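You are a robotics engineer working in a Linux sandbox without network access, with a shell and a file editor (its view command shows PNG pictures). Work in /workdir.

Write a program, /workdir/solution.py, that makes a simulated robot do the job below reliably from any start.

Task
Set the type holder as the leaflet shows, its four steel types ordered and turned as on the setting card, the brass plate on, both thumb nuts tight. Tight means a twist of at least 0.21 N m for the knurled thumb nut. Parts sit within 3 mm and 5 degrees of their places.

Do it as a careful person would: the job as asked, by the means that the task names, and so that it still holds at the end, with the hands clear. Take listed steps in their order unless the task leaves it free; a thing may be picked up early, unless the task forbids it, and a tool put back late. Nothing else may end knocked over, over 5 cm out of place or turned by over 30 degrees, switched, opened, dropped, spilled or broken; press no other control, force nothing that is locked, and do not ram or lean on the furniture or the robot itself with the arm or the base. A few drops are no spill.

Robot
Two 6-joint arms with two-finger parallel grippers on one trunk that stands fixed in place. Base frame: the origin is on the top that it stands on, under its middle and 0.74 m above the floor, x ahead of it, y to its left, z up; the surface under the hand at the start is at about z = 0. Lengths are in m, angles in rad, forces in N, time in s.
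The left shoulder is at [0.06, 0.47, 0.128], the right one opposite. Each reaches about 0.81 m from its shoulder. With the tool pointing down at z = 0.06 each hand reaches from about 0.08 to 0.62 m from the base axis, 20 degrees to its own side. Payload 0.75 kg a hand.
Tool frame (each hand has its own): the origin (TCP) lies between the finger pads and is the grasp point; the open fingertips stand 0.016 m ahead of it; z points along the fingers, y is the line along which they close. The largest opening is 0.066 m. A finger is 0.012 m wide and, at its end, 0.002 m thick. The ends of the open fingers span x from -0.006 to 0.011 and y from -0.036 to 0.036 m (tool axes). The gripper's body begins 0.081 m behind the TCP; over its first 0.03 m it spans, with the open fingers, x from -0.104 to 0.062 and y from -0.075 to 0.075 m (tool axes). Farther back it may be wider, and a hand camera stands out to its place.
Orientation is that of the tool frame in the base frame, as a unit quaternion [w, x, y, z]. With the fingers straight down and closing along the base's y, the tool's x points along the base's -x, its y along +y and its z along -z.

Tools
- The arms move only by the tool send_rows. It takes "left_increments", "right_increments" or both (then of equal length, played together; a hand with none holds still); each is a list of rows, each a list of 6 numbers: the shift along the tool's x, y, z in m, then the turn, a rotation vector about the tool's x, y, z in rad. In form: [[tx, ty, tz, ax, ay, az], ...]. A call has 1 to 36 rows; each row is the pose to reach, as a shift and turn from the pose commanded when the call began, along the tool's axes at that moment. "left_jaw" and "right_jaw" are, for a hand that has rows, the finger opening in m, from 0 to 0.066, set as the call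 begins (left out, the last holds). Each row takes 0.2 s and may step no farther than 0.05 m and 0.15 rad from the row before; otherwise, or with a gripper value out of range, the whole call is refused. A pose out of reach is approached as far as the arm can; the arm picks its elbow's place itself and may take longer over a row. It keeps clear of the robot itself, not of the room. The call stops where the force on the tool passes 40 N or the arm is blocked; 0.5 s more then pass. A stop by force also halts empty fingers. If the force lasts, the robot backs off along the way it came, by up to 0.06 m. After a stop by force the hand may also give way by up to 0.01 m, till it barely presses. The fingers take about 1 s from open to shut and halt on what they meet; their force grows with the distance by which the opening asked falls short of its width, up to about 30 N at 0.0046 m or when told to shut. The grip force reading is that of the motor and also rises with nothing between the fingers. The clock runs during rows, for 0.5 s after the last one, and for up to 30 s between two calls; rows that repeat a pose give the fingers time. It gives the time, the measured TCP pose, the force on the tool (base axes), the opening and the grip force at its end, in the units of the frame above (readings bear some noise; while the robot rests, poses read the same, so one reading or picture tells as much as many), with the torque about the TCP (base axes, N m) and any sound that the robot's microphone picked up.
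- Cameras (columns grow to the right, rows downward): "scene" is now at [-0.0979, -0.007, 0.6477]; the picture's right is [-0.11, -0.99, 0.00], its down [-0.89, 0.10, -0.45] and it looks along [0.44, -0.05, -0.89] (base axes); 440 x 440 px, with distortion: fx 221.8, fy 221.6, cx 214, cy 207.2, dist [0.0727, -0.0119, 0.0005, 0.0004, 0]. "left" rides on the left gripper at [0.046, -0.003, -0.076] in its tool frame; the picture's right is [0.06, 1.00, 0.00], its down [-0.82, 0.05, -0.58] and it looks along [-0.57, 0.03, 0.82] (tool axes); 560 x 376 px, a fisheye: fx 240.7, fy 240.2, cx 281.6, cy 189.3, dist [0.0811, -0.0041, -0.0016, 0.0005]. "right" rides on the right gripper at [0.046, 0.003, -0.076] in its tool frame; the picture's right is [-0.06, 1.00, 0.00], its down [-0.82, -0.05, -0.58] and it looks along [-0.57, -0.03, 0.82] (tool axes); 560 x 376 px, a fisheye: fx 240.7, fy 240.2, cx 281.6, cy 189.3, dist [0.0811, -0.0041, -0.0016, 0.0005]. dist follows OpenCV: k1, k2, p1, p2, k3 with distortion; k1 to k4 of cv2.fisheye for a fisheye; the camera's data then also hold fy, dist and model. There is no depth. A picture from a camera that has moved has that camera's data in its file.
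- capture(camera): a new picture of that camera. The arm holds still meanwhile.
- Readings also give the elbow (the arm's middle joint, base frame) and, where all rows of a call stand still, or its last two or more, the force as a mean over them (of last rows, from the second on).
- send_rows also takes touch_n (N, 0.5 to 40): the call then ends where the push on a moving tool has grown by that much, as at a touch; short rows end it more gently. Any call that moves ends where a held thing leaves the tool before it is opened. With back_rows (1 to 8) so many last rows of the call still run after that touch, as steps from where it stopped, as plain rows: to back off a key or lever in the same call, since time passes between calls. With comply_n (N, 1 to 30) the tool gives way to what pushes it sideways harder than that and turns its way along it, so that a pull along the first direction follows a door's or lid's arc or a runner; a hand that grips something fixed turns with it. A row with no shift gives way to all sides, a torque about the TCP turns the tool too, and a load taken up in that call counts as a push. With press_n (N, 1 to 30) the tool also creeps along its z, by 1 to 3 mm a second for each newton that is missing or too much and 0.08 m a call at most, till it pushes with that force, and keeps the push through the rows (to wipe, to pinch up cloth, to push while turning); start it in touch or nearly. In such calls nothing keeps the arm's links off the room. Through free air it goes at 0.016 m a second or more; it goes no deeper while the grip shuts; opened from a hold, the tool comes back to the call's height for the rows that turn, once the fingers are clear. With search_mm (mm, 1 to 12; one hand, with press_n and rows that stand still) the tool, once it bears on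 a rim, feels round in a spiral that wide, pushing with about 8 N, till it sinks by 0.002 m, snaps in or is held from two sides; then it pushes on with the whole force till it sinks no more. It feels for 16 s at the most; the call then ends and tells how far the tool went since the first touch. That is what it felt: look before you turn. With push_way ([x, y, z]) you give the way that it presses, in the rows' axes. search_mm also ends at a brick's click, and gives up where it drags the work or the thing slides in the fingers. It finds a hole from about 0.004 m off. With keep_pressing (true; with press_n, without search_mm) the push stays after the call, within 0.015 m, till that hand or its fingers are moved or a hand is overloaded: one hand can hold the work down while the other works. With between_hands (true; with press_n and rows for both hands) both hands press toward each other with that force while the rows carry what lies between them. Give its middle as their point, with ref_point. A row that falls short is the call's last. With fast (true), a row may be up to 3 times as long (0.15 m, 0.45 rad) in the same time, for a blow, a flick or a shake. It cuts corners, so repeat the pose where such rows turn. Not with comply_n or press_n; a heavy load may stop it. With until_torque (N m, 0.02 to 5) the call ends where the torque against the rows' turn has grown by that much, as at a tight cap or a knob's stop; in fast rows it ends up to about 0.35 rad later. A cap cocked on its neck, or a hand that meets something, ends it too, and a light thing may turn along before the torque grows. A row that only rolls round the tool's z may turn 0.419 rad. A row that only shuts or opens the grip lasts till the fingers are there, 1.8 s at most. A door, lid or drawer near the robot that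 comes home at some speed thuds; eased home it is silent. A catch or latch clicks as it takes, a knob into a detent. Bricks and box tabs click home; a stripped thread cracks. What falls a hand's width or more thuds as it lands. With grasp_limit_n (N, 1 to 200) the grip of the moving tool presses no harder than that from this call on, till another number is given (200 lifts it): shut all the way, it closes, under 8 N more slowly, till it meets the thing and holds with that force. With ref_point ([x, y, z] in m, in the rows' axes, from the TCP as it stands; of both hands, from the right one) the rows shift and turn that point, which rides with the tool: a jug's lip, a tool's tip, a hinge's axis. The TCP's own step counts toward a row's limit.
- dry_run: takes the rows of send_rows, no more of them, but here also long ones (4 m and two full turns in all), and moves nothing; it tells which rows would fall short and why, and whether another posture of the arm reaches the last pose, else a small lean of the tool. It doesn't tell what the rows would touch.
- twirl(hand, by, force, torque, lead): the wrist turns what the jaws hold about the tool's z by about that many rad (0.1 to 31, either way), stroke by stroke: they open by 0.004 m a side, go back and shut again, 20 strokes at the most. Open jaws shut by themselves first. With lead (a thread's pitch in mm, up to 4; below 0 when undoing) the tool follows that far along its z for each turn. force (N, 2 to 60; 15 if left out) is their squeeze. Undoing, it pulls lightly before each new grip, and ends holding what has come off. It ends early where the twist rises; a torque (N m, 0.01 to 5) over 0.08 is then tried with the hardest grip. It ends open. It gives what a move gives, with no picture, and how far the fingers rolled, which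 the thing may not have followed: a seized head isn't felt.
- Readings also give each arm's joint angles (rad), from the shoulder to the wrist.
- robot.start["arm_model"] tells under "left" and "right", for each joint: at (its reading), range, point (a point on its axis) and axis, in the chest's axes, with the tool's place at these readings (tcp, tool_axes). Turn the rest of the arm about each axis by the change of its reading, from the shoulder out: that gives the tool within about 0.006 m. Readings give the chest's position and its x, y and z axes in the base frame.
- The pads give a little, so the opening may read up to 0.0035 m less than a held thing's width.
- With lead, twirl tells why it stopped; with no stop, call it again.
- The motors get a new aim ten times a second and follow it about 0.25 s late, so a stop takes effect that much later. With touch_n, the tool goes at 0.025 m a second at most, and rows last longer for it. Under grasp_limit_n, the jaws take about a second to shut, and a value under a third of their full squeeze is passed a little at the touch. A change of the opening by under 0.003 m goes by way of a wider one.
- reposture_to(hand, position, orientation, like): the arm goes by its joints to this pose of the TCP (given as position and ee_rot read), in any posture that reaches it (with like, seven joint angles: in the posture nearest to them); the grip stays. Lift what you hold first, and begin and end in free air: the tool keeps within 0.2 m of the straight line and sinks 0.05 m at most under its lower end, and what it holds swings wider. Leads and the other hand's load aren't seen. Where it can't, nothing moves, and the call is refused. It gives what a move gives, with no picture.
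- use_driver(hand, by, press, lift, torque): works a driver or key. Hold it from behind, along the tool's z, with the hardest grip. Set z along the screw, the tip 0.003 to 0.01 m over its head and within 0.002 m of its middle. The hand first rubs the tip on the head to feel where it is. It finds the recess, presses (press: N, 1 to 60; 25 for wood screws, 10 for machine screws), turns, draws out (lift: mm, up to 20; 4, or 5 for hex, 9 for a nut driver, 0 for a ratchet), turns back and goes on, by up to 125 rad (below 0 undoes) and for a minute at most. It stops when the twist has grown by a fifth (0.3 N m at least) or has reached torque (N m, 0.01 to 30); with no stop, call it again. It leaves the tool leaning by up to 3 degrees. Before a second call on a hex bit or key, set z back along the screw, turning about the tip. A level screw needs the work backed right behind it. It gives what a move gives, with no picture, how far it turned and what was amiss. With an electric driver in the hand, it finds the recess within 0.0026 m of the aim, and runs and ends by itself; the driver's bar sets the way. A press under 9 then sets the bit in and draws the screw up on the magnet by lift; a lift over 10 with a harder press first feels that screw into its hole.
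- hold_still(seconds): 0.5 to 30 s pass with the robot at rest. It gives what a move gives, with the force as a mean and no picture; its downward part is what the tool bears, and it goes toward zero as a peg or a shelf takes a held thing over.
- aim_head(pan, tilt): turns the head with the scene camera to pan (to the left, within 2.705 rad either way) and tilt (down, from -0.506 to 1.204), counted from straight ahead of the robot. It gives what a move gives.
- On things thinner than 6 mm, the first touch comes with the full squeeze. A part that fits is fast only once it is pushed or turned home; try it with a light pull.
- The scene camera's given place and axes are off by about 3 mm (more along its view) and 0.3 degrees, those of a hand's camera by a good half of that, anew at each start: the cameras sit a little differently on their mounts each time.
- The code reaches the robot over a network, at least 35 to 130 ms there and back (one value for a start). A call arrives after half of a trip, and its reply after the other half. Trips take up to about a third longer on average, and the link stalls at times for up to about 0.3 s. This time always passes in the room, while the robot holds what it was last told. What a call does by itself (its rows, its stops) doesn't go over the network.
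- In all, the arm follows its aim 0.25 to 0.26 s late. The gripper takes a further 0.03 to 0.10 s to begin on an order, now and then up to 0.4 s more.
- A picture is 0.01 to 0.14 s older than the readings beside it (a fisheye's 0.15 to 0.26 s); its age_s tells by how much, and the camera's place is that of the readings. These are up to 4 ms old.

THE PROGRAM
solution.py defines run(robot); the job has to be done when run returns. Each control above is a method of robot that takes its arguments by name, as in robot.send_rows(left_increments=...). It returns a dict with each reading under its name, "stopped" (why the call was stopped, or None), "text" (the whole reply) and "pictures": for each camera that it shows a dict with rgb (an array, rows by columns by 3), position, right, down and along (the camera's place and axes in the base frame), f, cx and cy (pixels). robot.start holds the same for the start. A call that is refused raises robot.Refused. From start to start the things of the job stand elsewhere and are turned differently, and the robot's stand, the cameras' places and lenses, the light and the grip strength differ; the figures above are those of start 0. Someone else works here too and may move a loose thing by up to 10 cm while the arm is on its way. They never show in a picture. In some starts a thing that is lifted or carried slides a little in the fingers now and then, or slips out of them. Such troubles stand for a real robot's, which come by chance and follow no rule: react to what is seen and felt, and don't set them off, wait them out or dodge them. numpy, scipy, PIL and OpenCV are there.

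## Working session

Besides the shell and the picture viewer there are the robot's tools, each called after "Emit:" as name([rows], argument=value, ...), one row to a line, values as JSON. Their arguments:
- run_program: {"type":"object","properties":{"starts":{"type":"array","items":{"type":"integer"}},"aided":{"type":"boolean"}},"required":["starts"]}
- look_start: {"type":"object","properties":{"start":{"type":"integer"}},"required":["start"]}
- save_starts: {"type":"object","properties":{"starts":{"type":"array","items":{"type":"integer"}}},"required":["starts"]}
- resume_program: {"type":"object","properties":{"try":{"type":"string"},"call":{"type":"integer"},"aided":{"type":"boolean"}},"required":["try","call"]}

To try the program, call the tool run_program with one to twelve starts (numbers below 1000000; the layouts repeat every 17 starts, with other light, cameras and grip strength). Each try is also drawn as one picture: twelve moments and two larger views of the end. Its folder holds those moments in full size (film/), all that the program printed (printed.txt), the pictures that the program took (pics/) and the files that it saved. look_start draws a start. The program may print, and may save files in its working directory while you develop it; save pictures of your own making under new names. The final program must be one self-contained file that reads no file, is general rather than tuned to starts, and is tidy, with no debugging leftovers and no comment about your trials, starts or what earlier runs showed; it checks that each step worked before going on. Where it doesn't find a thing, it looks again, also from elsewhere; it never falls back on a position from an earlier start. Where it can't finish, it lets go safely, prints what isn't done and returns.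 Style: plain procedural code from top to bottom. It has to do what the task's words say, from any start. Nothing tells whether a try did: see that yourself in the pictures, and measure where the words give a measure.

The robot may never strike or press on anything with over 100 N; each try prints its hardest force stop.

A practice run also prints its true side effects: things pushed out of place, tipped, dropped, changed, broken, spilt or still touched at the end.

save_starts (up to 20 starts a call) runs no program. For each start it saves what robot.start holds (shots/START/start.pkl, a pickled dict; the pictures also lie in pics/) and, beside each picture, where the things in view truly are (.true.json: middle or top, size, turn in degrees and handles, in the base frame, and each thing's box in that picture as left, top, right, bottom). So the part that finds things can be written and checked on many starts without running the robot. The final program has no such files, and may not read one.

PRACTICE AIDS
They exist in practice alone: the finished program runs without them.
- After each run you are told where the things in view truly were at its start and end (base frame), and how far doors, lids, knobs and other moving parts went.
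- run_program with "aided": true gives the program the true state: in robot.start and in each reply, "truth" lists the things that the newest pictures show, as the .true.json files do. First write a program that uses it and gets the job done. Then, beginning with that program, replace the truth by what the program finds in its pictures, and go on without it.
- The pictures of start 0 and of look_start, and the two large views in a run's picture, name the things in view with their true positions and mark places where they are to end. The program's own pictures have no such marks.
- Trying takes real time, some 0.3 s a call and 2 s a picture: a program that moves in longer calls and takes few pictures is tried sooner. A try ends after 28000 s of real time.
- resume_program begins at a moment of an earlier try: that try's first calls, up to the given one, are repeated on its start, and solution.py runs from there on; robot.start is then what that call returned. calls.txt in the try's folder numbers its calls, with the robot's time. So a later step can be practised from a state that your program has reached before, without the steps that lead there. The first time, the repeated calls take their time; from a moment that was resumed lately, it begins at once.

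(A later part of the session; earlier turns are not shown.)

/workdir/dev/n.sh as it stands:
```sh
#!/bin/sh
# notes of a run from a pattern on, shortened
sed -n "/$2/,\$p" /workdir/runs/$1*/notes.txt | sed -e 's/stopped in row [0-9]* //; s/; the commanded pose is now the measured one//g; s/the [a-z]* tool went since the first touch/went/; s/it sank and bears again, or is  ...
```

```bash
cd /workdir; cat src/70_handling*
```

```text
# ---------------------------------------------------------------- choosing grips

HOVER = 0.04
PAD = np.array([0.003, 0.0, 0.0128])  # where the fingers' ends bear, in the tool's axes


def width_of(thing):
    return dict(nut=2 * NUT_RADIUS, plate=2 * PLATE_BOX[1]).get(thing["name"], 2 * SHANK[1])


def opening_for(thing):
    return width_of(thing) + 0.014


def grip_at(height, yaw, lean, pad=PAD):
    return tool_over(0, 0, height, yaw) @ frame(axes=turn((0, lean, 0))) @ frame(-pad)


def grips(name):
    """The ways to hold a thing, each as a cost and the tool's pose in the thing's axes."""
    leans = (0, 0.15, -0.15, 0.3, -0.3, 0.45, -0.45)
    if name == "nut":
        return [(abs(lean), grip_at(0.008, yaw, lean, PAD * (lean != 0, 0, 1))) for yaw in np.arange(12) * np.pi / 6 for lean in leans[:5]]
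    if name == "plate":
        return [(abs(lean), grip_at(0, yaw, lean)) for yaw in (np.pi / 2, -np.pi / 2) for lean in leans]
    if name == "fallen":
        return [(0, FALLEN @ grip_at(0.017, yaw, sense * lean)) for yaw, sense in ((0, -1), (np.pi, 1)) for lean in (0.65, 0.92, 1.25, 1.57, 1.9)]
    return [(abs(lean), grip_at(0.021, yaw, lean)) for yaw in np.arange(4) * np.pi / 2 for lean in leans]


def effort(hand, pose, opening, around):
    """How awkward a pose of the tool is, with the way down to it; endless where it won't do."""
    points = apply(pose, gripper_points(opening))
    if points[:, 2].min() < 0:
        return np.inf
    above = posture(hand, shifted(pose, HOVER * UP))
    if above is None or posture(hand, pose) is None:
        return np.inf
    room = clearance(np.vstack([points + z * UP for z in (0.004, 0.02, HOVER)]), around)
    if room < 0.002 or clearance(points[apply(inverse(pose), points)[:, 2] < -0.07], around) < 0.012:
        return np.inf
    return 40 * max(0, 0.012 - room) + max(0, 0.8 - above[2]) + 0.04 * above[5] ** 2


def holds(thing, pose, among=None):
    """The hands and grips that can hold a thing at a pose, the handiest first, each with its cost."""
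    around = [solid for solid in solids(thing) if distance(solid[0], pose) < 0.45]
    if among is None:
        among = [(cost + 0.25 * state["tried"].count((hand, grip.tobytes())), hand, grip) for hand in HANDS for cost, grip in grips(thing["name"])]
    found = [(cost + effort(hand, pose @ grip, opening_for(thing), around), hand, grip) for cost, hand, grip in among]
    return sorted((hold for hold in found if hold[0] < np.inf), key=lambda hold: hold[0])


def good_for_holder(thing, these):
    """Those of the holds that do at the holder: a nut must be held straight, to be turned."""
    return [hold for hold in these if thing["name"] != "nut" or hold[2][2, 2] < -0.999]


def best_way(thing, sources, targets):
    """The cheapest of these holds that also works at one of the targets: its cost, hand and grip, and that target."""
    ways = [hold + (target,) for target in targets for hold in holds(thing, target, sources)[:1]]
    return min(ways, key=lambda way: way[0], default=None)


def free_places(thing, near, least=0.04):
    """Places on the table with room around them, those near a point first."""
    around = solids(thing)
    places = [np.array([x, y, 0]) for x in np.arange(0.09, 0.43, 0.03) for y in np.arange(-0.36, 0.37, 0.03)]
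    room = [clearance([place + 0.005 * UP], around) for place in places]
    order = np.argsort([np.linalg.norm(place[:2] - near[:2]) + 3 * max(0, 0.07 - free) for place, free in zip(places, room)])
    return [places[i] for i in order if room[i] > least]


def way_by_table(thing, sources, targets):
    """Like best_way, but to a place on the table from which another hold leads on to a target."""
    onward = [hold for target in targets[:32] for hold in good_for_holder(thing, holds(thing, target))[:2]]
    onward = sorted(onward, key=lambda hold: hold[0])[:6]
    ways = []
    for place in free_places(thing, np.array([0.22, 0]))[:80]:
        for yaw in np.arange(8) * np.pi / 4:
            pose = upright(*place, yaw)
            first = onward and holds(thing, pose, sources[:8])
            second = first and holds(thing, pose, onward)
            if second:
                ways.append((first[0][0] + second[0][0], first[0][1], first[0][2], pose))
        if len(ways) > 25:
            break
    return min(ways, key=lambda way: way[0], default=None)


# ---------------------------------------------------------------- picking up and putting down

def forget(thing):
    state["things"] = [other for other in state["things"] if other is not thing]


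def locate(hand, thing, reach):
    """Sees a loose thing anew from close by; it is forgotten where it is no longer there as it was."""
    view, pose, name = snap(hand), thing["pose"], thing["name"]
    if name in SIGNS and reach > 0.01:
        starts = [read_sign(view, pose[:3, 3], reach, [name])[2]]
    else:
        starts = sweep(view, SHAPES[name], [pose @ upright(0, 0, 0, yaw) for yaw in (0, -0.06, 0.06)], reach, 0.0015, 2)
    seen = sighting(view, SHAPES[name], starts, LOOSE)
    note("locate", name, mm(step_between(pose, seen["pose"])), seen["score"])
    turned = name != "nut" and abs(wrap(yaw_of(seen["pose"]) - yaw_of(pose))) > 0.25
    if seen["score"] < 0.35 or turned:
        forget(thing)
        raise Trouble("the %s is not where it was" % name)
    found = learn(view, seen)
    thing["pose"] = upright(*found[:2, 3], pose[2, 3], yaw_of(pose if name == "nut" else found))


def holding(hand):
    thing = state[hand]["held"]
    return thing is not None and -0.0075 < reading(hand, "grip_width") - width_of(thing) < 0.003


def see_hold(hand):
    """Measures how the held thing sits in the fingers. Gives the picture's view."""
    thing = state[hand]["held"]
    if not holding(hand):
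        raise Trouble("the %s is not in the fingers" % thing["name"])
    view, before = snap(hand), thing["in_hand"]
    axes, lever = before[:3, :3].T, before[:3, 3] - PAD
    slack = np.block([[axes, axes @ np.cross(np.eye(3), lever).T], [np.zeros((3, 3)), axes]]) * (0.003, 0.0005, 0.003, 0.012, 0.08, 0.012)
    own = dict(view, camera=state[hand]["mount"])
    starts = [nudged(before, slack @ step) for step in ((0, 0, 0, 0, 0, 0), (1, 0, 0, 0, 0, 0), (-1, 0, 0, 0, 0, 0), (0, 0, 1.5, 0, 0, 0),
                                                         (0, 0, 0, 0, 1.5, 0), (0, 0, 0, 0, -1.5, 0))]
    fits = [fit(own, shape_of(thing), start, before, slack @ slack.T, (6, 4, 3, 2, 2)) for start in starts]
    pose, score, _ = max(fits, key=lambda result: result[1] - 0.01 * np.sum(np.linalg.solve(slack, step_between(before, result[0])) ** 2))
    note("in hand", mm(step_between(before, pose)), score, "width", reading(hand, "grip_width") * 1e3)
    if score > 0.3:
        thing["in_hand"] = pose
    return view


def pick_up(thing, hand, grip):
    state["tried"].append((hand, grip.tobytes()))
    use(hand)
    travel(hand, shifted(thing["pose"] @ grip, HOVER * UP), jaw=opening_for(thing))
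    locate(hand, thing, 0.02)
    settle(hand, shifted(thing["pose"] @ grip, 0.75 * HOVER * UP), 0.002, 1)
    settle(hand, thing["pose"] @ grip, 0.002, 2)
    move(hand, tool_pose(hand), rest=1)
    locate(hand, thing, 0.004)
    settle(hand, thing["pose"] @ grip, 0.0015, 2)
    slid = step_between(thing["pose"] @ grip, tool_pose(hand))
    thing["in_hand"] = inverse(nudged(grip, slid * (1, 0, 1, 0, 1, 0)))
    state[hand]["held"] = thing
    forget(thing)
    set_jaw(hand, 0.0)
    note("shut", thing["name"], hand, mm(slid), reading(hand, "grip_width") * 1e3, reading(hand, "grasp_force"))
    if not holding(hand):
        raise Trouble("the fingers did not close on the %s" % thing["name"])
    move(hand, shifted(tool_pose(hand), HOVER * UP), stride=0.01, rest=2)
    see_hold(hand)


def held_pose(hand):
    return tool_pose(hand) @ state[hand]["held"]["in_hand"]


def tool_for(hand, pose, height=0.0):
    """The tool's pose that puts the held thing at a pose, or that high above it."""
    return shifted(pose, height * UP) @ inverse(state[hand]["held"]["in_hand"])


def press_down(hand, force, rows=3, **options):
    stopped = send(hand, np.zeros((rows, 6)), press_n=force, push_way=(-tool_pose(hand)[2, :3]).tolist(), **options)
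    note("press", force, options, stopped, [l for l in state["reply"]["text"].split("\n") if "since" in l or "sound" in l], reading(hand, "wrist_force"))
    state[hand]["lead"] = np.zeros(6)
    return stopped


def let_go(hand):
    thing, state[hand]["held"] = state[hand]["held"], None
    set_jaw(hand, opening_for(thing) - 0.002)
    move(hand, shifted(tool_pose(hand), HOVER * UP), stride=0.01, rest=2)


def put_down(hand, pose):
    """Sets the held thing on the table."""
    thing = state[hand]["held"]
    travel(hand, tool_for(hand, pose, HOVER))
    see_hold(hand)
    move(hand, tool_for(hand, pose, 0.008), stride=0.015)
    press_down(hand, 2, 8)
    note("put down", mm(step_between(pose, held_pose(hand))))
    thing["pose"] = levelled(held_pose(hand), 0)
    stood_up = thing["name"] == "fallen" and pose[2, 2] < 0.5
    spot = apply(held_pose(hand), FALLEN[:3, 3]) * (1, 1, 0)
    let_go(hand)
    if stood_up:
        hand = hover_over(spot, 0.13, 0)
        if hand:
            examine(snap(hand), spot)
    else:
        state["things"].append(thing)


def take(thing, targets):
    """Picks a thing up so that it can go to one of the targets, by way of the table if need be. Gives the hand and that target."""
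    for _ in range(3):
        sources = holds(thing, thing["pose"])
        if not sources:
            raise Trouble("no hand can grip the %s" % thing["name"])
        way = best_way(thing, good_for_holder(thing, sources)[:12], targets)
        relay = None if way else way_by_table(thing, sources, targets)
        if not way and not relay:
            break
        cost, hand, grip, target = way or relay
        note("take", thing["name"], hand, "direct" if way else "relay", cost, "lean %.2f" % np.arccos(-grip[2, 2]), thing["pose"][:3, 3] * 1e3, target[:3, 3] * 1e3)
        pick_up(thing, hand, grip)
        if way:
            return hand, target
        put_down(hand, target)
    raise Trouble("no hand can bring the %s to its place" % thing["name"])


def stand_up(thing):
    """Stands a fallen type on its foot."""
    places = free_places(thing, np.array([0.2, 0.25 * np.sign(thing["pose"][1, 3])]), 0.06)[:24:2]
    targets = [upright(*place, yaw) @ inverse(FALLEN) for place in places for yaw in np.arange(8) * np.pi / 4]
    put_down(*take(thing, targets))


def free_hand(hand):
    """Gets a hand empty and clear after a step has gone wrong."""
    thing = state[hand]["held"]
    if thing and not holding(hand):
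        thing = state[hand]["held"] = None
        set_jaw(hand, 0.034)
    above = raised(hand, tool_pose(hand), 0.11)
    if above is not None and tool_pose(hand)[2, 3] < 0.1:
        move(hand, above, stride=0.01)
    if thing:
        hold = [(0, hand, inverse(thing["in_hand"]))]
        for place in free_places(thing, tool_pose(hand)[:3, 3], width_of(thing) * 1.5 + 0.015):
            way = best_way(thing, hold, [upright(*place, yaw) for yaw in yaw_of(held_pose(hand)) + np.arange(8) * np.pi / 4])
            if way:
                return put_down(hand, way[3])
        raise Trouble("there is no room to put the %s down" % thing["name"])
```

```bash
cd /workdir; cat src/80_job*; cat dev/rec.py
```

```text
# ---------------------------------------------------------------- setting things on the holder

def assembly():
    """The holder with what is set on it so far."""
    parts = [moved(shape_of(thing), inverse(state["holder"]) @ thing["pose"]) for thing in state["done"]]
    for part, thing in zip(parts, state["done"]):
        part["edges"] = part["edges"][:0 if thing["name"] != "plate" else None]
    return joined(SHAPES["holder"], *parts)


def see_holder(view, reach, *others):
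    """Corrects the arm's offsets by the holder in a hand's picture. Gives the corrected view."""
    hand, holder, form = view["hand"], state["holder"], assembly()
    held = state[hand]["held"]
    hiding = [(thing["pose"], shape_of(thing)["boxes"]) for thing in others] + ([(held_pose(hand), shape_of(held)["boxes"])] if held else [])
    clear = blanked(view, hulls(hiding))
    seen = sighting(clear, form, [holder] + sweep(clear, form, [holder], reach, 0.0012), FIXED, holder, (6, 4, 3, 2, 2))
    note("holder", mm(step_between(holder, seen["pose"])), seen["score"])
    if seen["score"] < 0.35:
        raise Trouble("the holder is not seen clearly")
    learn(view, seen)
    return view


def height_over(hand, seat):
    return held_pose(hand)[2, 3] - seat[2, 3]


def fit_in(hand, seat, depth):
    """Brings the held thing over its seat, which lies that deep under a rim, and feels it in."""
    travel(hand, tool_for(hand, seat, STUD_TOP + 0.012 - seat[2, 3]))
    see_holder(see_hold(hand), 0.012)
    for attempt in range(4):
        settle(hand, tool_for(hand, seat, depth + 0.008), 0.001, 2)
        move(hand, tool_pose(hand), rest=1)
        see_holder(see_hold(hand), 0.004)
        note("off", mm(step_between(seat, held_pose(hand))))
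        settle(hand, tool_for(hand, seat, depth + 0.004), 0.0008)
        note("settled", mm(step_between(seat, held_pose(hand))))
        move(hand, tool_for(hand, seat, depth - 0.006), stride=0.002)
        note("lowered", mm(step_between(seat, held_pose(hand))), reading(hand, "wrist_force"))
        if height_over(hand, seat) > depth - 0.003:
            press_down(hand, 6, search_mm=4)
        else:
            move(hand, tool_for(hand, seat, -0.001), stride=0.003, rest=1)
        note("after", mm(step_between(seat, held_pose(hand))), reading(hand, "wrist_force"))
        see_holder(see_hold(hand), 0.004)
        note("seen after", mm(step_between(seat, held_pose(hand))))
        if height_over(hand, seat) < min(0.007, depth - 0.003):
            return
        move(hand, shifted(tool_pose(hand), (depth + 0.012 - height_over(hand, seat)) * UP), stride=0.005)
    raise Trouble("the %s does not go in" % state[hand]["held"]["name"])


def seen_height(hand, thing):
    """How far a thing on the holder is seen to stand above its pose; None where it is not seen there."""
    view = see_holder(snap(hand), 0.005, thing)
    pose, own = thing["pose"], shape_of(thing)
    around = joined(SHAPES["holder"], *[moved(shape_of(other), inverse(state["holder"]) @ other["pose"]) for other in state["done"] if other is not thing])
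    form = shape([own["edges"]], np.vstack([own["boxes"], moved(around, inverse(pose) @ state["holder"])["boxes"]]) if thing["name"] != "nut" else own["boxes"])
    doubt = np.diag([0.0006, 0.0006, 0.008, 0.01, 0.01, 0.02]) ** 2
    fits = [fit(view, form, shifted(pose, z * UP), pose, doubt) for z in np.arange(-0.002, 0.013, 0.002)]
    found, score, _ = max(fits, key=lambda result: result[1])
    note("seated", thing["name"], mm(step_between(pose, found)), score)
    return found[2, 3] - pose[2, 3] if score > 0.3 else None


def set_on_holder(thing, seats, depth):
    """Sets a thing in one of these seats and sees that it stays there. Gives the hand that did it."""
    hand, seat = take(thing, seats)
    fit_in(hand, seat, depth)
    let_go(hand)
    thing["pose"] = seat
    height = seen_height(hand, thing)
    if height is None or height > 0.0035:
        if height is not None:
            state["things"].append(dict(thing, pose=shifted(seat, height * UP)))
        raise Trouble("the %s does not sit in its place" % thing["name"])
    state["done"].append(thing)
    return hand


def set_type(sign):
    while not loose(sign):
        if not loose(sign) and find(sign, "fallen") and not loose(sign):
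            stand_up(loose("fallen")[0])
    set_on_holder(loose(sign)[0], [state["holder"] @ frame((0, POCKETS[sign], POCKET_FLOOR))], BLOCK_TOP - POCKET_FLOOR)


def set_plate():
    thing = find("plate")[0]
    flip = np.pi * (abs(wrap(yaw_of(thing["pose"]) - yaw_of(state["holder"]))) > np.pi / 2)
    thing["pose"] = thing["pose"] @ upright(0, 0, 0, flip)
    set_on_holder(thing, [state["holder"] @ frame((0, 0, PAD_TOP))], STUD_TOP - PAD_TOP)


def set_nut(stud):
    place = apply(state["holder"], (0, stud, THREAD_START))
    thing = min(find("nut"), key=lambda nut: np.linalg.norm(nut["pose"][:3, 3] - place))
    thing["hand"] = set_on_holder(thing, [upright(*place, yaw) for yaw in np.arange(12) * np.pi / 6], STUD_TOP - THREAD_START)
    thing["stud"] = stud


# ---------------------------------------------------------------- tightening

NUT_SEAT = PAD_TOP + PLATE_BOX[5]
TURNING_JAW = 0.046
TWIST = 0.35  # N m beyond the wrist's own friction; the task asks for 0.21


def roll_of(hand):
    """The wrist's angle, counted clockwise as seen from above."""
    arm = state[hand]
    return read_angles(hand)[5] * np.sign(arm["axis"][5] @ arm["tool"][:3, 2])


def rolled(hand, pose, angle):
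    """The tool's pose at the same place with the wrist at that angle."""
    return tool_over(*pose[:3, 3], yaw_of(tool_pose(hand) @ frame(axes=DOWN)) + roll_of(hand) - angle)


def roll_to(hand, angle, pace, **options):
    """Rolls the wrist alone, by that much a row. Gives why it stopped, or None."""
    before, by = read_angles(hand), angle - roll_of(hand)
    count, stopped = int(abs(by) / pace) + 1, None
    for rows in np.array_split(np.arange(count), count // 36 + 1):
        stopped = stopped or send(hand, [(0, 0, 0, 0, 0, by * (i + 1) / count) for i in range(len(rows))], **options)
    lead = np.clip(state[hand]["lead"] + before - read_angles(hand), -1.5 * DEAD_BAND, 1.5 * DEAD_BAND)
    state[hand]["lead"] = np.r_[lead[:5], 0] * (not stopped)
    return stopped


def free_roll(hand, centre, sense):
    """How far the wrist can roll one way before the gripper comes near anything."""
    points = gripper_points(TURNING_JAW)
    angles, body = [roll_of(hand)], points[points[:, 2] < -0.03]
    while sense * angles[-1] < 2.6 and clearance(apply(rolled(hand, centre, angles[-1] + sense * 0.15), body), solids()) > 0.015:
        angles.append(angles[-1] + sense * 0.15)
    while len(angles) > 1 and not robot_allows(hand, [rolled(hand, centre, angle) for angle in angles]):
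        angles = angles[:max(1, len(angles) - 2)]
    return angles[-1]


def twist_home(hand, end, friction):
    """Turns the gripped nut on in small steps while the twist rises. Tells whether it got to the full twist."""
    twists = [0.0]
    while roll_of(hand) < end and (len(twists) < 8 or twists[-1] > 0.1):
        send(hand, [(0, 0, 0, 0, 0, 0.035)] * 3)
        twists.append(reading(hand, "ft_torque")[2] - friction)
        note("twist", "%.3f" % roll_of(hand), twists[-1], reading(hand, "grip_width") * 1e3, tool_pose(hand)[:3, 3] * 1e3, [l for l in state["reply"]["text"].split("\n") if "heard" in l])
        if np.mean(twists[-2:]) > TWIST:
            return True
        if len(twists) > 30:
            raise Trouble("the fingers slip on the nut")
    return False


def tighten(stud):
    """Runs a nut down its stud, stroke by stroke, until it holds the twist."""
    nut = next(thing for thing in state["done"] if thing.get("stud") == stud)
    hand, centre = nut["hand"], frame((*nut["pose"][:2, 3], NUT_SEAT + 0.0215))
    above = shifted(nut["pose"] @ inverse(nut["in_hand"]), 0.03 * UP)
    above = tool_over(*centre[:2, 3], centre[2, 3] + 0.03, yaw_of(above @ frame(axes=DOWN)))
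    if distance(tool_pose(hand), above) > 0.02:
        use(hand)
        travel(hand, above, TURNING_JAW)
    move(hand, above, jaw=TURNING_JAW, rest=2)
    see_holder(snap(hand), 0.005)
    settle(hand, frame(centre[:3, 3], above[:3, :3]), 0.0015)
    first, last = free_roll(hand, centre, -1), free_roll(hand, centre, 1)
    note("rolls", first, last)
    frictions, turned, tight = [0.1], 0.0, False
    while not tight and turned < 60 and last - first > 0.8:
        if roll_to(hand, first, 0.3):
            raise Trouble("the open fingers met something")
        settle(hand, rolled(hand, centre, first), 0.0015, 2)
        if abs(set_jaw(hand, 0.0) - 2 * NUT_RADIUS + 0.0015) > 0.003:
            raise Trouble("the fingers did not close on the nut")
        while not tight and roll_of(hand) < last - 0.1:
            stopped = roll_to(hand, last, 0.08, until_torque=0.12)
            note("stroke", roll_of(hand), reading(hand, "ft_torque")[2], (tool_pose(hand)[:3, 3] - centre[:3, 3]) * 1e3, reading(hand, "wrist_force"), stopped and stopped[:70])
            if not stopped:
                frictions.append(reading(hand, "ft_torque")[2])
                break
            if "torque" not in stopped:
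                raise Trouble("turning the nut was stopped (%s)" % stopped)
            tight = twist_home(hand, last + 0.1, max(0.08, np.median(frictions)))
        turned += roll_of(hand) - first
        set_jaw(hand, TURNING_JAW)
    move(hand, shifted(tool_pose(hand), HOVER * UP), stride=0.01, rest=2)
    height = seen_height(hand, dict(nut, pose=levelled(nut["pose"], NUT_SEAT)))
    note("tightened", tight, turned)
    if not tight or height is None or height > 0.0025:
        raise Trouble("the nut is not tight on the plate")
    nut["pose"] = levelled(nut["pose"], NUT_SEAT)


# ---------------------------------------------------------------- the job

def persist(step, *arguments):
    """Does a step; where it goes wrong, clears the hands and begins it anew."""
    for attempt in range(8):
        try:
            if attempt:
                for hand in HANDS:
                    free_hand(hand)
            return step(*arguments)
        except Trouble as trouble:
            note("TROUBLE", trouble)
            print("Trouble: %s." % trouble)
            last = trouble
    raise last


def prepare():
    state.update(fixed=robot_solids(), things=[])
    view = find_fixtures()
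    for hand in HANDS[::-1]:
        calibrate(hand)
    find_small_things(view)


def run(robot):
    cv2.setNumThreads(1)
    state.update(robot=robot, reply=robot.start, things=[], done=[], tried=[])
    for hand in HANDS:
        set_up_arm(hand)
        set_up_camera(hand)
    steps = [("finding the parts", prepare)] + [("setting the type " + sign, set_type, sign) for sign in SIGNS]
    steps.append(("putting the plate on", set_plate))
    for stud, side in zip(STUDS, ("right", "left")):
        steps += [("putting the %s nut on" % side, set_nut, stud), ("tightening the %s nut" % side, tighten, stud)]
    try:
        while steps:
            persist(*steps[0][1:])
            steps.pop(0)
    except Trouble:
        print("Not done: %s." % ", ".join(step[0] for step in steps))
    for hand in HANDS:
        free_hand(hand)
        park(hand)
    if not steps:
        print("Done.")


import pickle, time, traceback
class Rec:
    def __init__(s,robot):
        s._r=robot; s.start=robot.start; s.Refused=robot.Refused; s.log=[('start',{},robot.start)]; s.f=open('notes.txt','w')
    def __getattr__(s,n):
        f=getattr(s._r,n)
        def g(**kw):
            try: r=f(**kw)
            except s.Refused as e: s.log.append((n,kw,None)); note('REFUSED',n,str(e)[:200]); raise
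            s.log.append((n,kw,r)); return r
        return g
    def dump(s): pickle.dump(s.log,open('log.pkl','wb'))
def note(*a):
    R=state['robot']; np.set_printoptions(precision=1,suppress=True,linewidth=200)
    print('#%d'%(len(R.log)-1),*[('%.2f'%x if isinstance(x,float) else x) for x in a],file=R.f,flush=True)
def mm(step): return np.r_[step[:3]*1e3,np.degrees(step[3:])]
_run=run
def run(robot):
    robot=Rec(robot)
    try: _run(robot)
    except Exception: print(traceback.format_exc()[-700:])
    finally: robot.dump()
```

```bash
cd /workdir; ls runs/017_start5; dev/n.sh 017_start5 'take nut' 200 | head -150
```

```text
calls.txt
film
film.png
log.pkl
notes.txt
pics
printed.txt
solution.py
#198 take nut right direct 0.00 lean 0.00 [-67.1 -260.3 -0. ] [102. -108.6 62. ]
#205 locate nut [0.6 1.6 -0.5 -0.1 -0.1 3.4] 0.55
#209 locate nut [-0.8 0.3 2.4 0.5 0.4 -3.5] 0.52
#210 shut nut right [0.3 0.1 1.1 0.1 0.6 -0.5] 26.10 33.10
#212 in hand [-0.5 0.9 0.7 -0.6 -0.4 0. ] 0.59 width 26.10
#217 in hand [-0.2 0. -0.1 -0.1 0. 0. ] 0.48 width 26.10
#217 holder [-0.2 3.1 1.1 -0.1 0.4 0.4] 0.74
#221 in hand [-0.1 -0. -0.4 -0.4 -0.1 0. ] 0.49 width 26.10
#221 holder [0.2 -0.3 0. -0.1 0. 0. ] 0.73
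#221 off [0.4 0.5 15.9 -0.5 -0.2 0.1]
#224 settled [1.1 -1.5 10.3 -0.3 -0.1 -0.1]
#225 lowered [-0.1 -0.3 5.5 0. 0. -0.1] [0.2, -2.2, 12.5]
#226 press 6 {'search_mm': 4} (right hand): SANK ['went: [0.0011, -0.0083, -0.0097]'] [-0.2, -1.4, 0.6]
#226 after [5. -6.6 -3.9 0.3 -0. 0.1] [-0.2, -1.4, 0.6]
#227 in hand [1.1 -1.9 3.9 7.6 4.4 0. ] 0.49 width 26.10
#227 holder [-0.9 0.2 -0.1 -0. 0. 0.1] 0.73
#227 seen after [6.7 -8.4 0. 7.9 4.4 0.1]
#230 holder [1.5 0.4 0.7 0.1 -0. -0.2] 0.77
#230 seated nut [-0. 0.1 4.1 -0. -0. -0. ] 0.22
#230 TROUBLE the nut does not sit in its place
#230 take nut right direct 0.00 lean 0.00 [171.4 -356.9 -0. ] [102. -108.6 62. ]
#235 locate nut [-3.5 -9. 1.3 0.2 -0.2 -1. ] 0.60
#240 locate nut [-0.2 1. 0.1 0. -0. 0.5] 0.53
#243 shut nut right [0.9 0.3 -16.4 -0.2 0.3 -0. ] 0.00 16.60
#243 TROUBLE the fingers did not close on the nut
#245 search ('nut',) 0
#253 examine [111.7 -193.2 0. ] nut 0.92 3 0.70
#257 examine [164.9 -360.2 -0. ] nut 0.77 7 0.71
#257 take nut right direct 0.02 lean 0.00 [112.9 -192.6 0. ] [102. -108.6 62. ]
#261 locate nut [-2.1 3. -2.7 -0.5 0. -2. ] 0.80
#265 locate nut [-0.7 0.9 -0.1 -0. -0.1 -3. ] 0.48
#266 shut nut right [-0.3 -0.3 -1.1 -0.3 0. 0.9] 26.70 33.10
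#268 in hand [0.1 1.7 1.8 2.7 -0.1 -0. ] 0.56 width 26.70
#273 in hand [-0.1 0. -1. -1. 0.1 0. ] 0.57 width 26.30
#273 holder [-1.1 3.1 7.4 0.9 0.1 0. ] 0.72
#277 in hand [-0. 0. -0.1 -0.1 0.1 0. ] 0.52 width 26.30
#277 holder [0.2 -0. 0.2 0. 0. -0. ] 0.72
#277 off [-0.9 0.8 14.2 -0.4 0.4 -0.4]
#280 settled [-1.3 -1.1 9.9 -0.4 0.2 0.3]
#281 lowered [0.7 0.5 3.6 0.1 0.1 -0.2] [0.1, 0.0, 10.1]
#282 after [0.9 1.3 3.3 0.5 -0.3 -0.3] [1.3, -1.7, 13.6]
#283 in hand [-0.1 -0.8 1.7 3.7 -0. 0. ] 0.50 width 26.30
#283 holder [-0.2 0.3 -0.2 0. 0. 0.1] 0.72
#283 seen after [0.9 0.3 5.2 4.1 -0.3 -0.3]
#288 in hand [-0. 0. 0.1 0.6 0. 0. ] 0.51 width 26.30
#288 holder [0.1 -0.3 0.1 -0. -0. -0. ] 0.72
#288 off [-0.2 -0.2 14.9 0.4 0.1 -0. ]
#291 settled [1. -0.1 12.5 0. -0. -0.1]
#292 lowered [0.2 -0.8 4.8 -0.3 -0. 0.1] [0.6, -0.6, 11.9]
#293 press 6 {'search_mm': 4} (right hand): SANK ['went: [-0.0037, 0.0044, -0.0084]'] [-0.3, 0.9, 2.9]
#293 after [-3.3 3.6 -3.9 -0.8 -0.3 0.6] [-0.3, 0.9, 2.9]
#294 in hand [0. -0.1 -0.1 -0.1 0. -0. ] 0.59 width 26.30
#294 holder [-0.4 -0.1 -0.2 -0. 0. 0. ] 0.70
#294 seen after [-2.9 3.6 -3.8 -0.9 -0.3 0.6]
#297 holder [1.4 -0.2 0.3 -0. -0.1 -0.2] 0.75
#297 seated nut [-0.5 0.2 -0.1 -0. -0.1 -0. ] 0.54
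#299 holder [-0.6 0.4 0.1 0. 0. 0.1] 0.76
#302 rolls -0.32 2.68
#308 stroke 2.66 0.09 [-5. 6.2 -3.5] [-1.3, 10.4, -0.8] None
#310 TROUBLE the open fingers met something
#317 holder [-0.2 0.1 -0. 0. -0.1 0. ] 0.57
#320 rolls -0.33 2.67
#324 stroke 2.66 0.11 [-4.2 3.8 -1.7] [-0.9, 6.7, -0.2] None
#331 stroke 2.67 0.05 [-4. 4. -2.8] [-1.2, 7.4, 1.4] None
#337 stroke 2.66 0.07 [-4. 3.4 1.4] [0.5, 7.6, -5.1] None
#344 stroke 2.67 0.16 [-2.6 0.9 4.2] [-1.0, -2.1, -0.5] None
#351 stroke 2.66 0.13 [-3.7 3. 2. ] [-0.3, 3.1, -5.0] None
#358 stroke 2.67 0.12 [-4.7 5.6 -0.7] [-0.2, 11.0, -8.5] None
#365 stroke 2.66 0.03 [-3.9 3.8 1.1] [-3.1, 8.3, -2.0] None
#372 stroke 2.67 0.07 [-4.1 3.7 1.1] [2.2, 9.5, -4.5] None
#379 stroke 2.67 0.05 [-4.2 3.9 1.4] [0.6, 8.3, -3.9] None
#386 stroke 2.67 0.08 [-3.6 3.1 1. ] [-2.2, 6.1, -2.9] None
#391 stroke 2.66 0.05 [-4.2 4.2 1.6] [-0.8, 10.2, -2.8] None
#398 stroke 2.44 -0.08 [-4.6 3.5 0.8] [-0.3, 0.2, 1.1] (right hand): the torque grew by the amount asked; t
#399 twist 2.448 0.21 26.50 [97.4 -105. 78.3] []
#400 twist 2.484 0.25 26.50 [97.3 -104.6 78.3] []
#401 twist 2.523 0.13 26.40 [97.1 -104. 78.3] []
#402 twist 2.563 0.21 26.40 [97.1 -103.5 78.3] []
#403 twist 2.589 0.27 26.40 [97.3 -103.4 78.1] []
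#404 twist 2.630 0.30 26.40 [97.4 -103.3 78.1] []
#405 twist 2.661 0.35 26.10 [97.4 -103.2 78.1] []
#406 twist 2.696 0.31 26.10 [97.5 -103.1 78.1] []
#407 twist 2.725 0.40 26.10 [97.6 -103. 78.1] []
#410 holder [-1.6 3.2 1.3 0.5 -0.3 -0. ] 0.56
#410 seated nut [0.4 0.4 -1.3 -0.1 0.1 0. ] 0.59
#410 tightened True 35.97
#410 take nut right direct 0.00 lean 0.00 [170.3 -365.5 -0. ] [101.1 63.4 62. ]
#415 locate nut [-4.1 -1.7 1.9 0.3 -0.3 -0.3] 0.58
#420 locate nut [-1.2 0.6 1. 0.2 -0.2 3.2] 0.54
#423 shut nut right [-0.6 -0.1 -19.3 0.2 0.5 -0.4] 0.00 26.20
#423 TROUBLE the fingers did not close on the nut
#425 search ('nut',) 0
#433 examine [164.8 -360.2 -0. ] nut 0.70 7 0.77
#433 take nut right direct 0.02 lean 0.00 [164.4 -371.7 -0. ] [101.1 63.4 62. ]
#434 dry run: right hand would fall short: row 6 (row 6: the arm would meet the robot's body; short by 0.029 m and 0.0 rad; no clear posture reaches the last pose from here)
#435 dry run: right hand would fall short: row 16 (row 16: the arm would meet the robot's body; short by 0.028 m and 0.0 rad; no clear posture reaches the last pose from here)
#436 dry run: right hand would fall short: row 15 (row 15: the arm would meet the robot's body; short by 0.03 m and 0.0 rad; no clear posture reaches the last pose from here)
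#437 dry run: right hand would fall short: row 17 (row 17: the arm would meet the robot's body; short by 0.029 m and 0.0 rad; no clear posture reaches the last pose from here)
#438 dry run: right hand would fall short: row 15 (row 15: the arm would meet the robot's body; short by 0.03 m and 0.0 rad; no clear posture reaches the last pose from here)
#439 dry run: right hand would fall short: row 9 (row 9: the arm would meet the robot's body; short by 0.029 m and 0.0 rad; no clear posture reaches the last pose from here)
#440 dry run: right hand would fall short: row 19 (row 19: the arm would meet the robot's body; short by 0.029 m and 0.0 rad; no clear posture reaches the last pose from here)
#441 dry run: right hand would fall short: row 18 (row 18: the arm would meet the robot's body; short by 0.029 m and 0.0 rad; no clear posture reaches the last pose from here)
#442 dry run: right hand would fall short: row 20 (row 20: the arm would meet the robot's body; short by 0.027 m and 0.0 rad; no clear posture reaches the last pose from here)
#443 dry run: right hand would fall short: row 18 (row 18: the arm would meet the robot's body; short by 0.029 m and 0.0 rad; no clear posture reaches the last pose from here)
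#443 TROUBLE the right arm has no free way
#443 take nut right direct 0.08 lean 0.00 [164.4 -371.7 -0. ] [101.1 63.4 62. ]
#444 dry run: right hand would fall short: row 8 (row 8: the arm would meet the robot's body; short by 0.036 m and 0.0 rad; no clear posture reaches the last pose from here)
#445 dry run: right hand would fall short: row 22 (row 22: the arm would meet the robot's body; short by 0.042 m and 0.0 rad; no clear posture reaches the last pose from here)
#446 dry run: right hand would fall short: row 21 (row 21: the arm would meet the robot's body; short by 0.036 m and 0.0 rad; no clear posture reaches the last pose from here)
#447 dry run: right hand would fall short: row 23 (row 23: the arm would meet the robot's body; short by 0.037 m and 0.0 rad; no clear posture reaches the last pose from here)
#448 dry run: right hand would fall short: row 21 (row 21: the arm would meet the robot's body; short by 0.036 m and 0.0 rad; no clear posture reaches the last pose from here)
#449 dry run: right hand would fall short: row 11 (row 11: the arm would meet the robot's body; short by 0.042 m and 0.0 rad; no clear posture reaches the last pose from here)
#450 dry run: right hand would fall short: row 25 (row 25: the arm would meet the robot's body; short by 0.037 m and 0.0 rad; no clear posture reaches the last pose from here)
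#451 dry run: right hand would fall short: row 24 (row 24: the arm would meet the robot's body; short by 0.039 m and 0.0 rad; no clear posture reaches the last pose from here)
#452 dry run: right hand would fall short: row 26 (row 26: the arm would meet the robot's body; short by 0.04 m and 0.0 rad; no clear posture reaches the last pose from here)
#453 dry run: right hand would fall short: row 24 (row 24: the arm would meet the robot's body; short by 0.039 m and 0.0 rad; no clear posture reaches the last pose from here)
#453 TROUBLE the right arm has no free way
#453 take nut right direct 0.13 lean 0.00 [164.4 -371.7 -0. ] [101.1 63.4 62. ]
#454 dry run: right hand would fall short: row 10 (row 10: the arm would meet the robot's body; short by 0.035 m and 0.0 rad; no clear posture reaches the last pose from here)
#455 dry run: right hand would fall short: row 28 (row 28: the arm would meet the robot's body; short by 0.035 m and 0.0 rad; no clear posture reaches the last pose from here)
#456 dry run: right hand would fall short: row 27 (row 27: the arm would meet the robot's body; short by 0.036 m and 0.0 rad; no clear posture reaches the last pose from here)
#457 dry run: right hand would fall short: row 29 (row 29: the arm would meet the robot's body; short by 0.035 m and 0.0 rad; no clear posture reaches the last pose from here)
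#458 dry run: right hand would fall short: row 27 (row 27: the arm would meet the robot's body; short by 0.036 m and 0.0 rad; no clear posture reaches the last pose from here)
#459 dry run: right hand would fall short: row 13 (row 13: the arm would meet the robot's body; short by 0.034 m and 0.0 rad; no clear posture reaches the last pose from here)
#460 dry run: right hand would fall short: row 31 (row 31: the arm would meet the robot's body; short by 0.035 m and 0.0 rad; no clear posture reaches the last pose from here)
#461 dry run: right hand would fall short: row 30 (row 30: the arm would meet the robot's body; short by 0.034 m and 0.0 rad; no clear posture reaches the last pose from here)
#462 dry run: right hand would fall short: row 32 (row 32: the arm would meet the robot's body; short by 0.036 m and 0.0 rad; no clear posture reaches the last pose from here)
#463 dry run: right hand would fall short: row 30 (row 30: the arm would meet the robot's body; short by 0.034 m and 0.0 rad; no clear posture reaches the last pose from here)
#463 TROUBLE the right arm has no free way
#463 take nut right direct 0.14 lean 0.00 [164.4 -371.7 -0. ] [101.1 63.4 62. ]
#464 dry run: right hand would fall short: row 10 (row 10: the arm would meet the robot's body; short by 0.037 m and 0.0 rad; no clear posture reaches the last pose from here)
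#465 dry run: right hand would fall short: row 28 (row 28: the arm would meet the robot's body; short by 0.035 m and 0.0 rad; no clear posture reaches the last pose from here)
#466 dry run: right hand would fall short: row 27 (row 27: the arm would meet the robot's body; short by 0.036 m and 0.0 rad; no clear posture reaches the last pose from here)
#467 dry run: right hand would fall short: row 29 (row 29: the arm would meet the robot's body; short by 0.035 m and 0.0 rad; no clear posture reaches the last pose from here)
#468 dry run: right hand would fall short: row 27 (row 27: the arm would meet the robot's body; short by 0.036 m and 0.0 rad; no clear posture reaches the last pose from here)
#469 dry run: right hand would fall short: row 13 (row 13: the arm would meet the robot's body; short by 0.034 m and 0.0 rad; no clear posture reaches the last pose from here)
#470 dry run: right hand would fall short: row 31 (row 31: the arm would meet the robot's body; short by 0.035 m and 0.0 rad; no clear posture reaches the last pose from here)
#471 dry run: right hand would fall short: row 30 (row 30: the arm would meet the robot's body; short by 0.034 m and 0.0 rad; no clear posture reaches the last pose from here)
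#472 dry run: right hand would fall short: row 32 (row 32: the arm would meet the robot's body; short by 0.038 m and 0.0 rad; no clear posture reaches the last pose from here)
#473 dry run: right hand would fall short: row 30 (row 30: the arm would meet the robot's body; short by 0.034 m and 0.0 rad; no clear posture reaches the last pose from here)
#473 TROUBLE the right arm has no free way
#473 take nut right direct 0.22 lean 0.00 [164.4 -371.7 -0. ] [101.1 63.4 62. ]
#474 dry run: right hand would fall short: row 12 (row 12: the arm would meet the robot's body; short by 0.021 m and 0.0 rad; no clear posture reaches the last pose from here; it does with the tool tu
#475 dry run: right hand would fall short: row 34 (row 34: the arm would meet the robot's body; short by 0.022 m and 0.0 rad; no clear posture reaches the last pose from here; it does with the tool tu
#476 dry run: right hand would fall short: row 33 (row 33: the arm would meet the robot's body; short by 0.022 m and 0.0 rad; no clear posture reaches the last pose from here; it does with the tool tu
#477 dry run: right hand would fall short: row 35 (row 35: the arm would meet the robot's body; short by 0.022 m and 0.0 rad; no clear posture reaches the last pose from here; it does with the tool tu
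#478 dry run: right hand would fall short: row 33 (row 33: the arm would meet the robot's body; short by 0.022 m and 0.0 rad; no clear posture reaches the last pose from here; it does with the tool tu
#479 dry run: right hand would fall short: row 15 (row 15: the arm would meet the robot's body; short by 0.021 m and 0.0 rad; no clear posture reaches the last pose from here; it does with the tool tu
#480 dry run: right hand would fall short: row 36 (row 36: the arm would meet the robot's body; short by 0.021 m and 0.0 rad; no clear posture reaches the last pose from here; it does with the tool tu
#481 dry run: right hand would fall short: row 36 (row 36: the arm would meet the robot's body; short by 0.022 m and 0.0 rad; no clear posture reaches the last pose from here; it does with the tool tu
```

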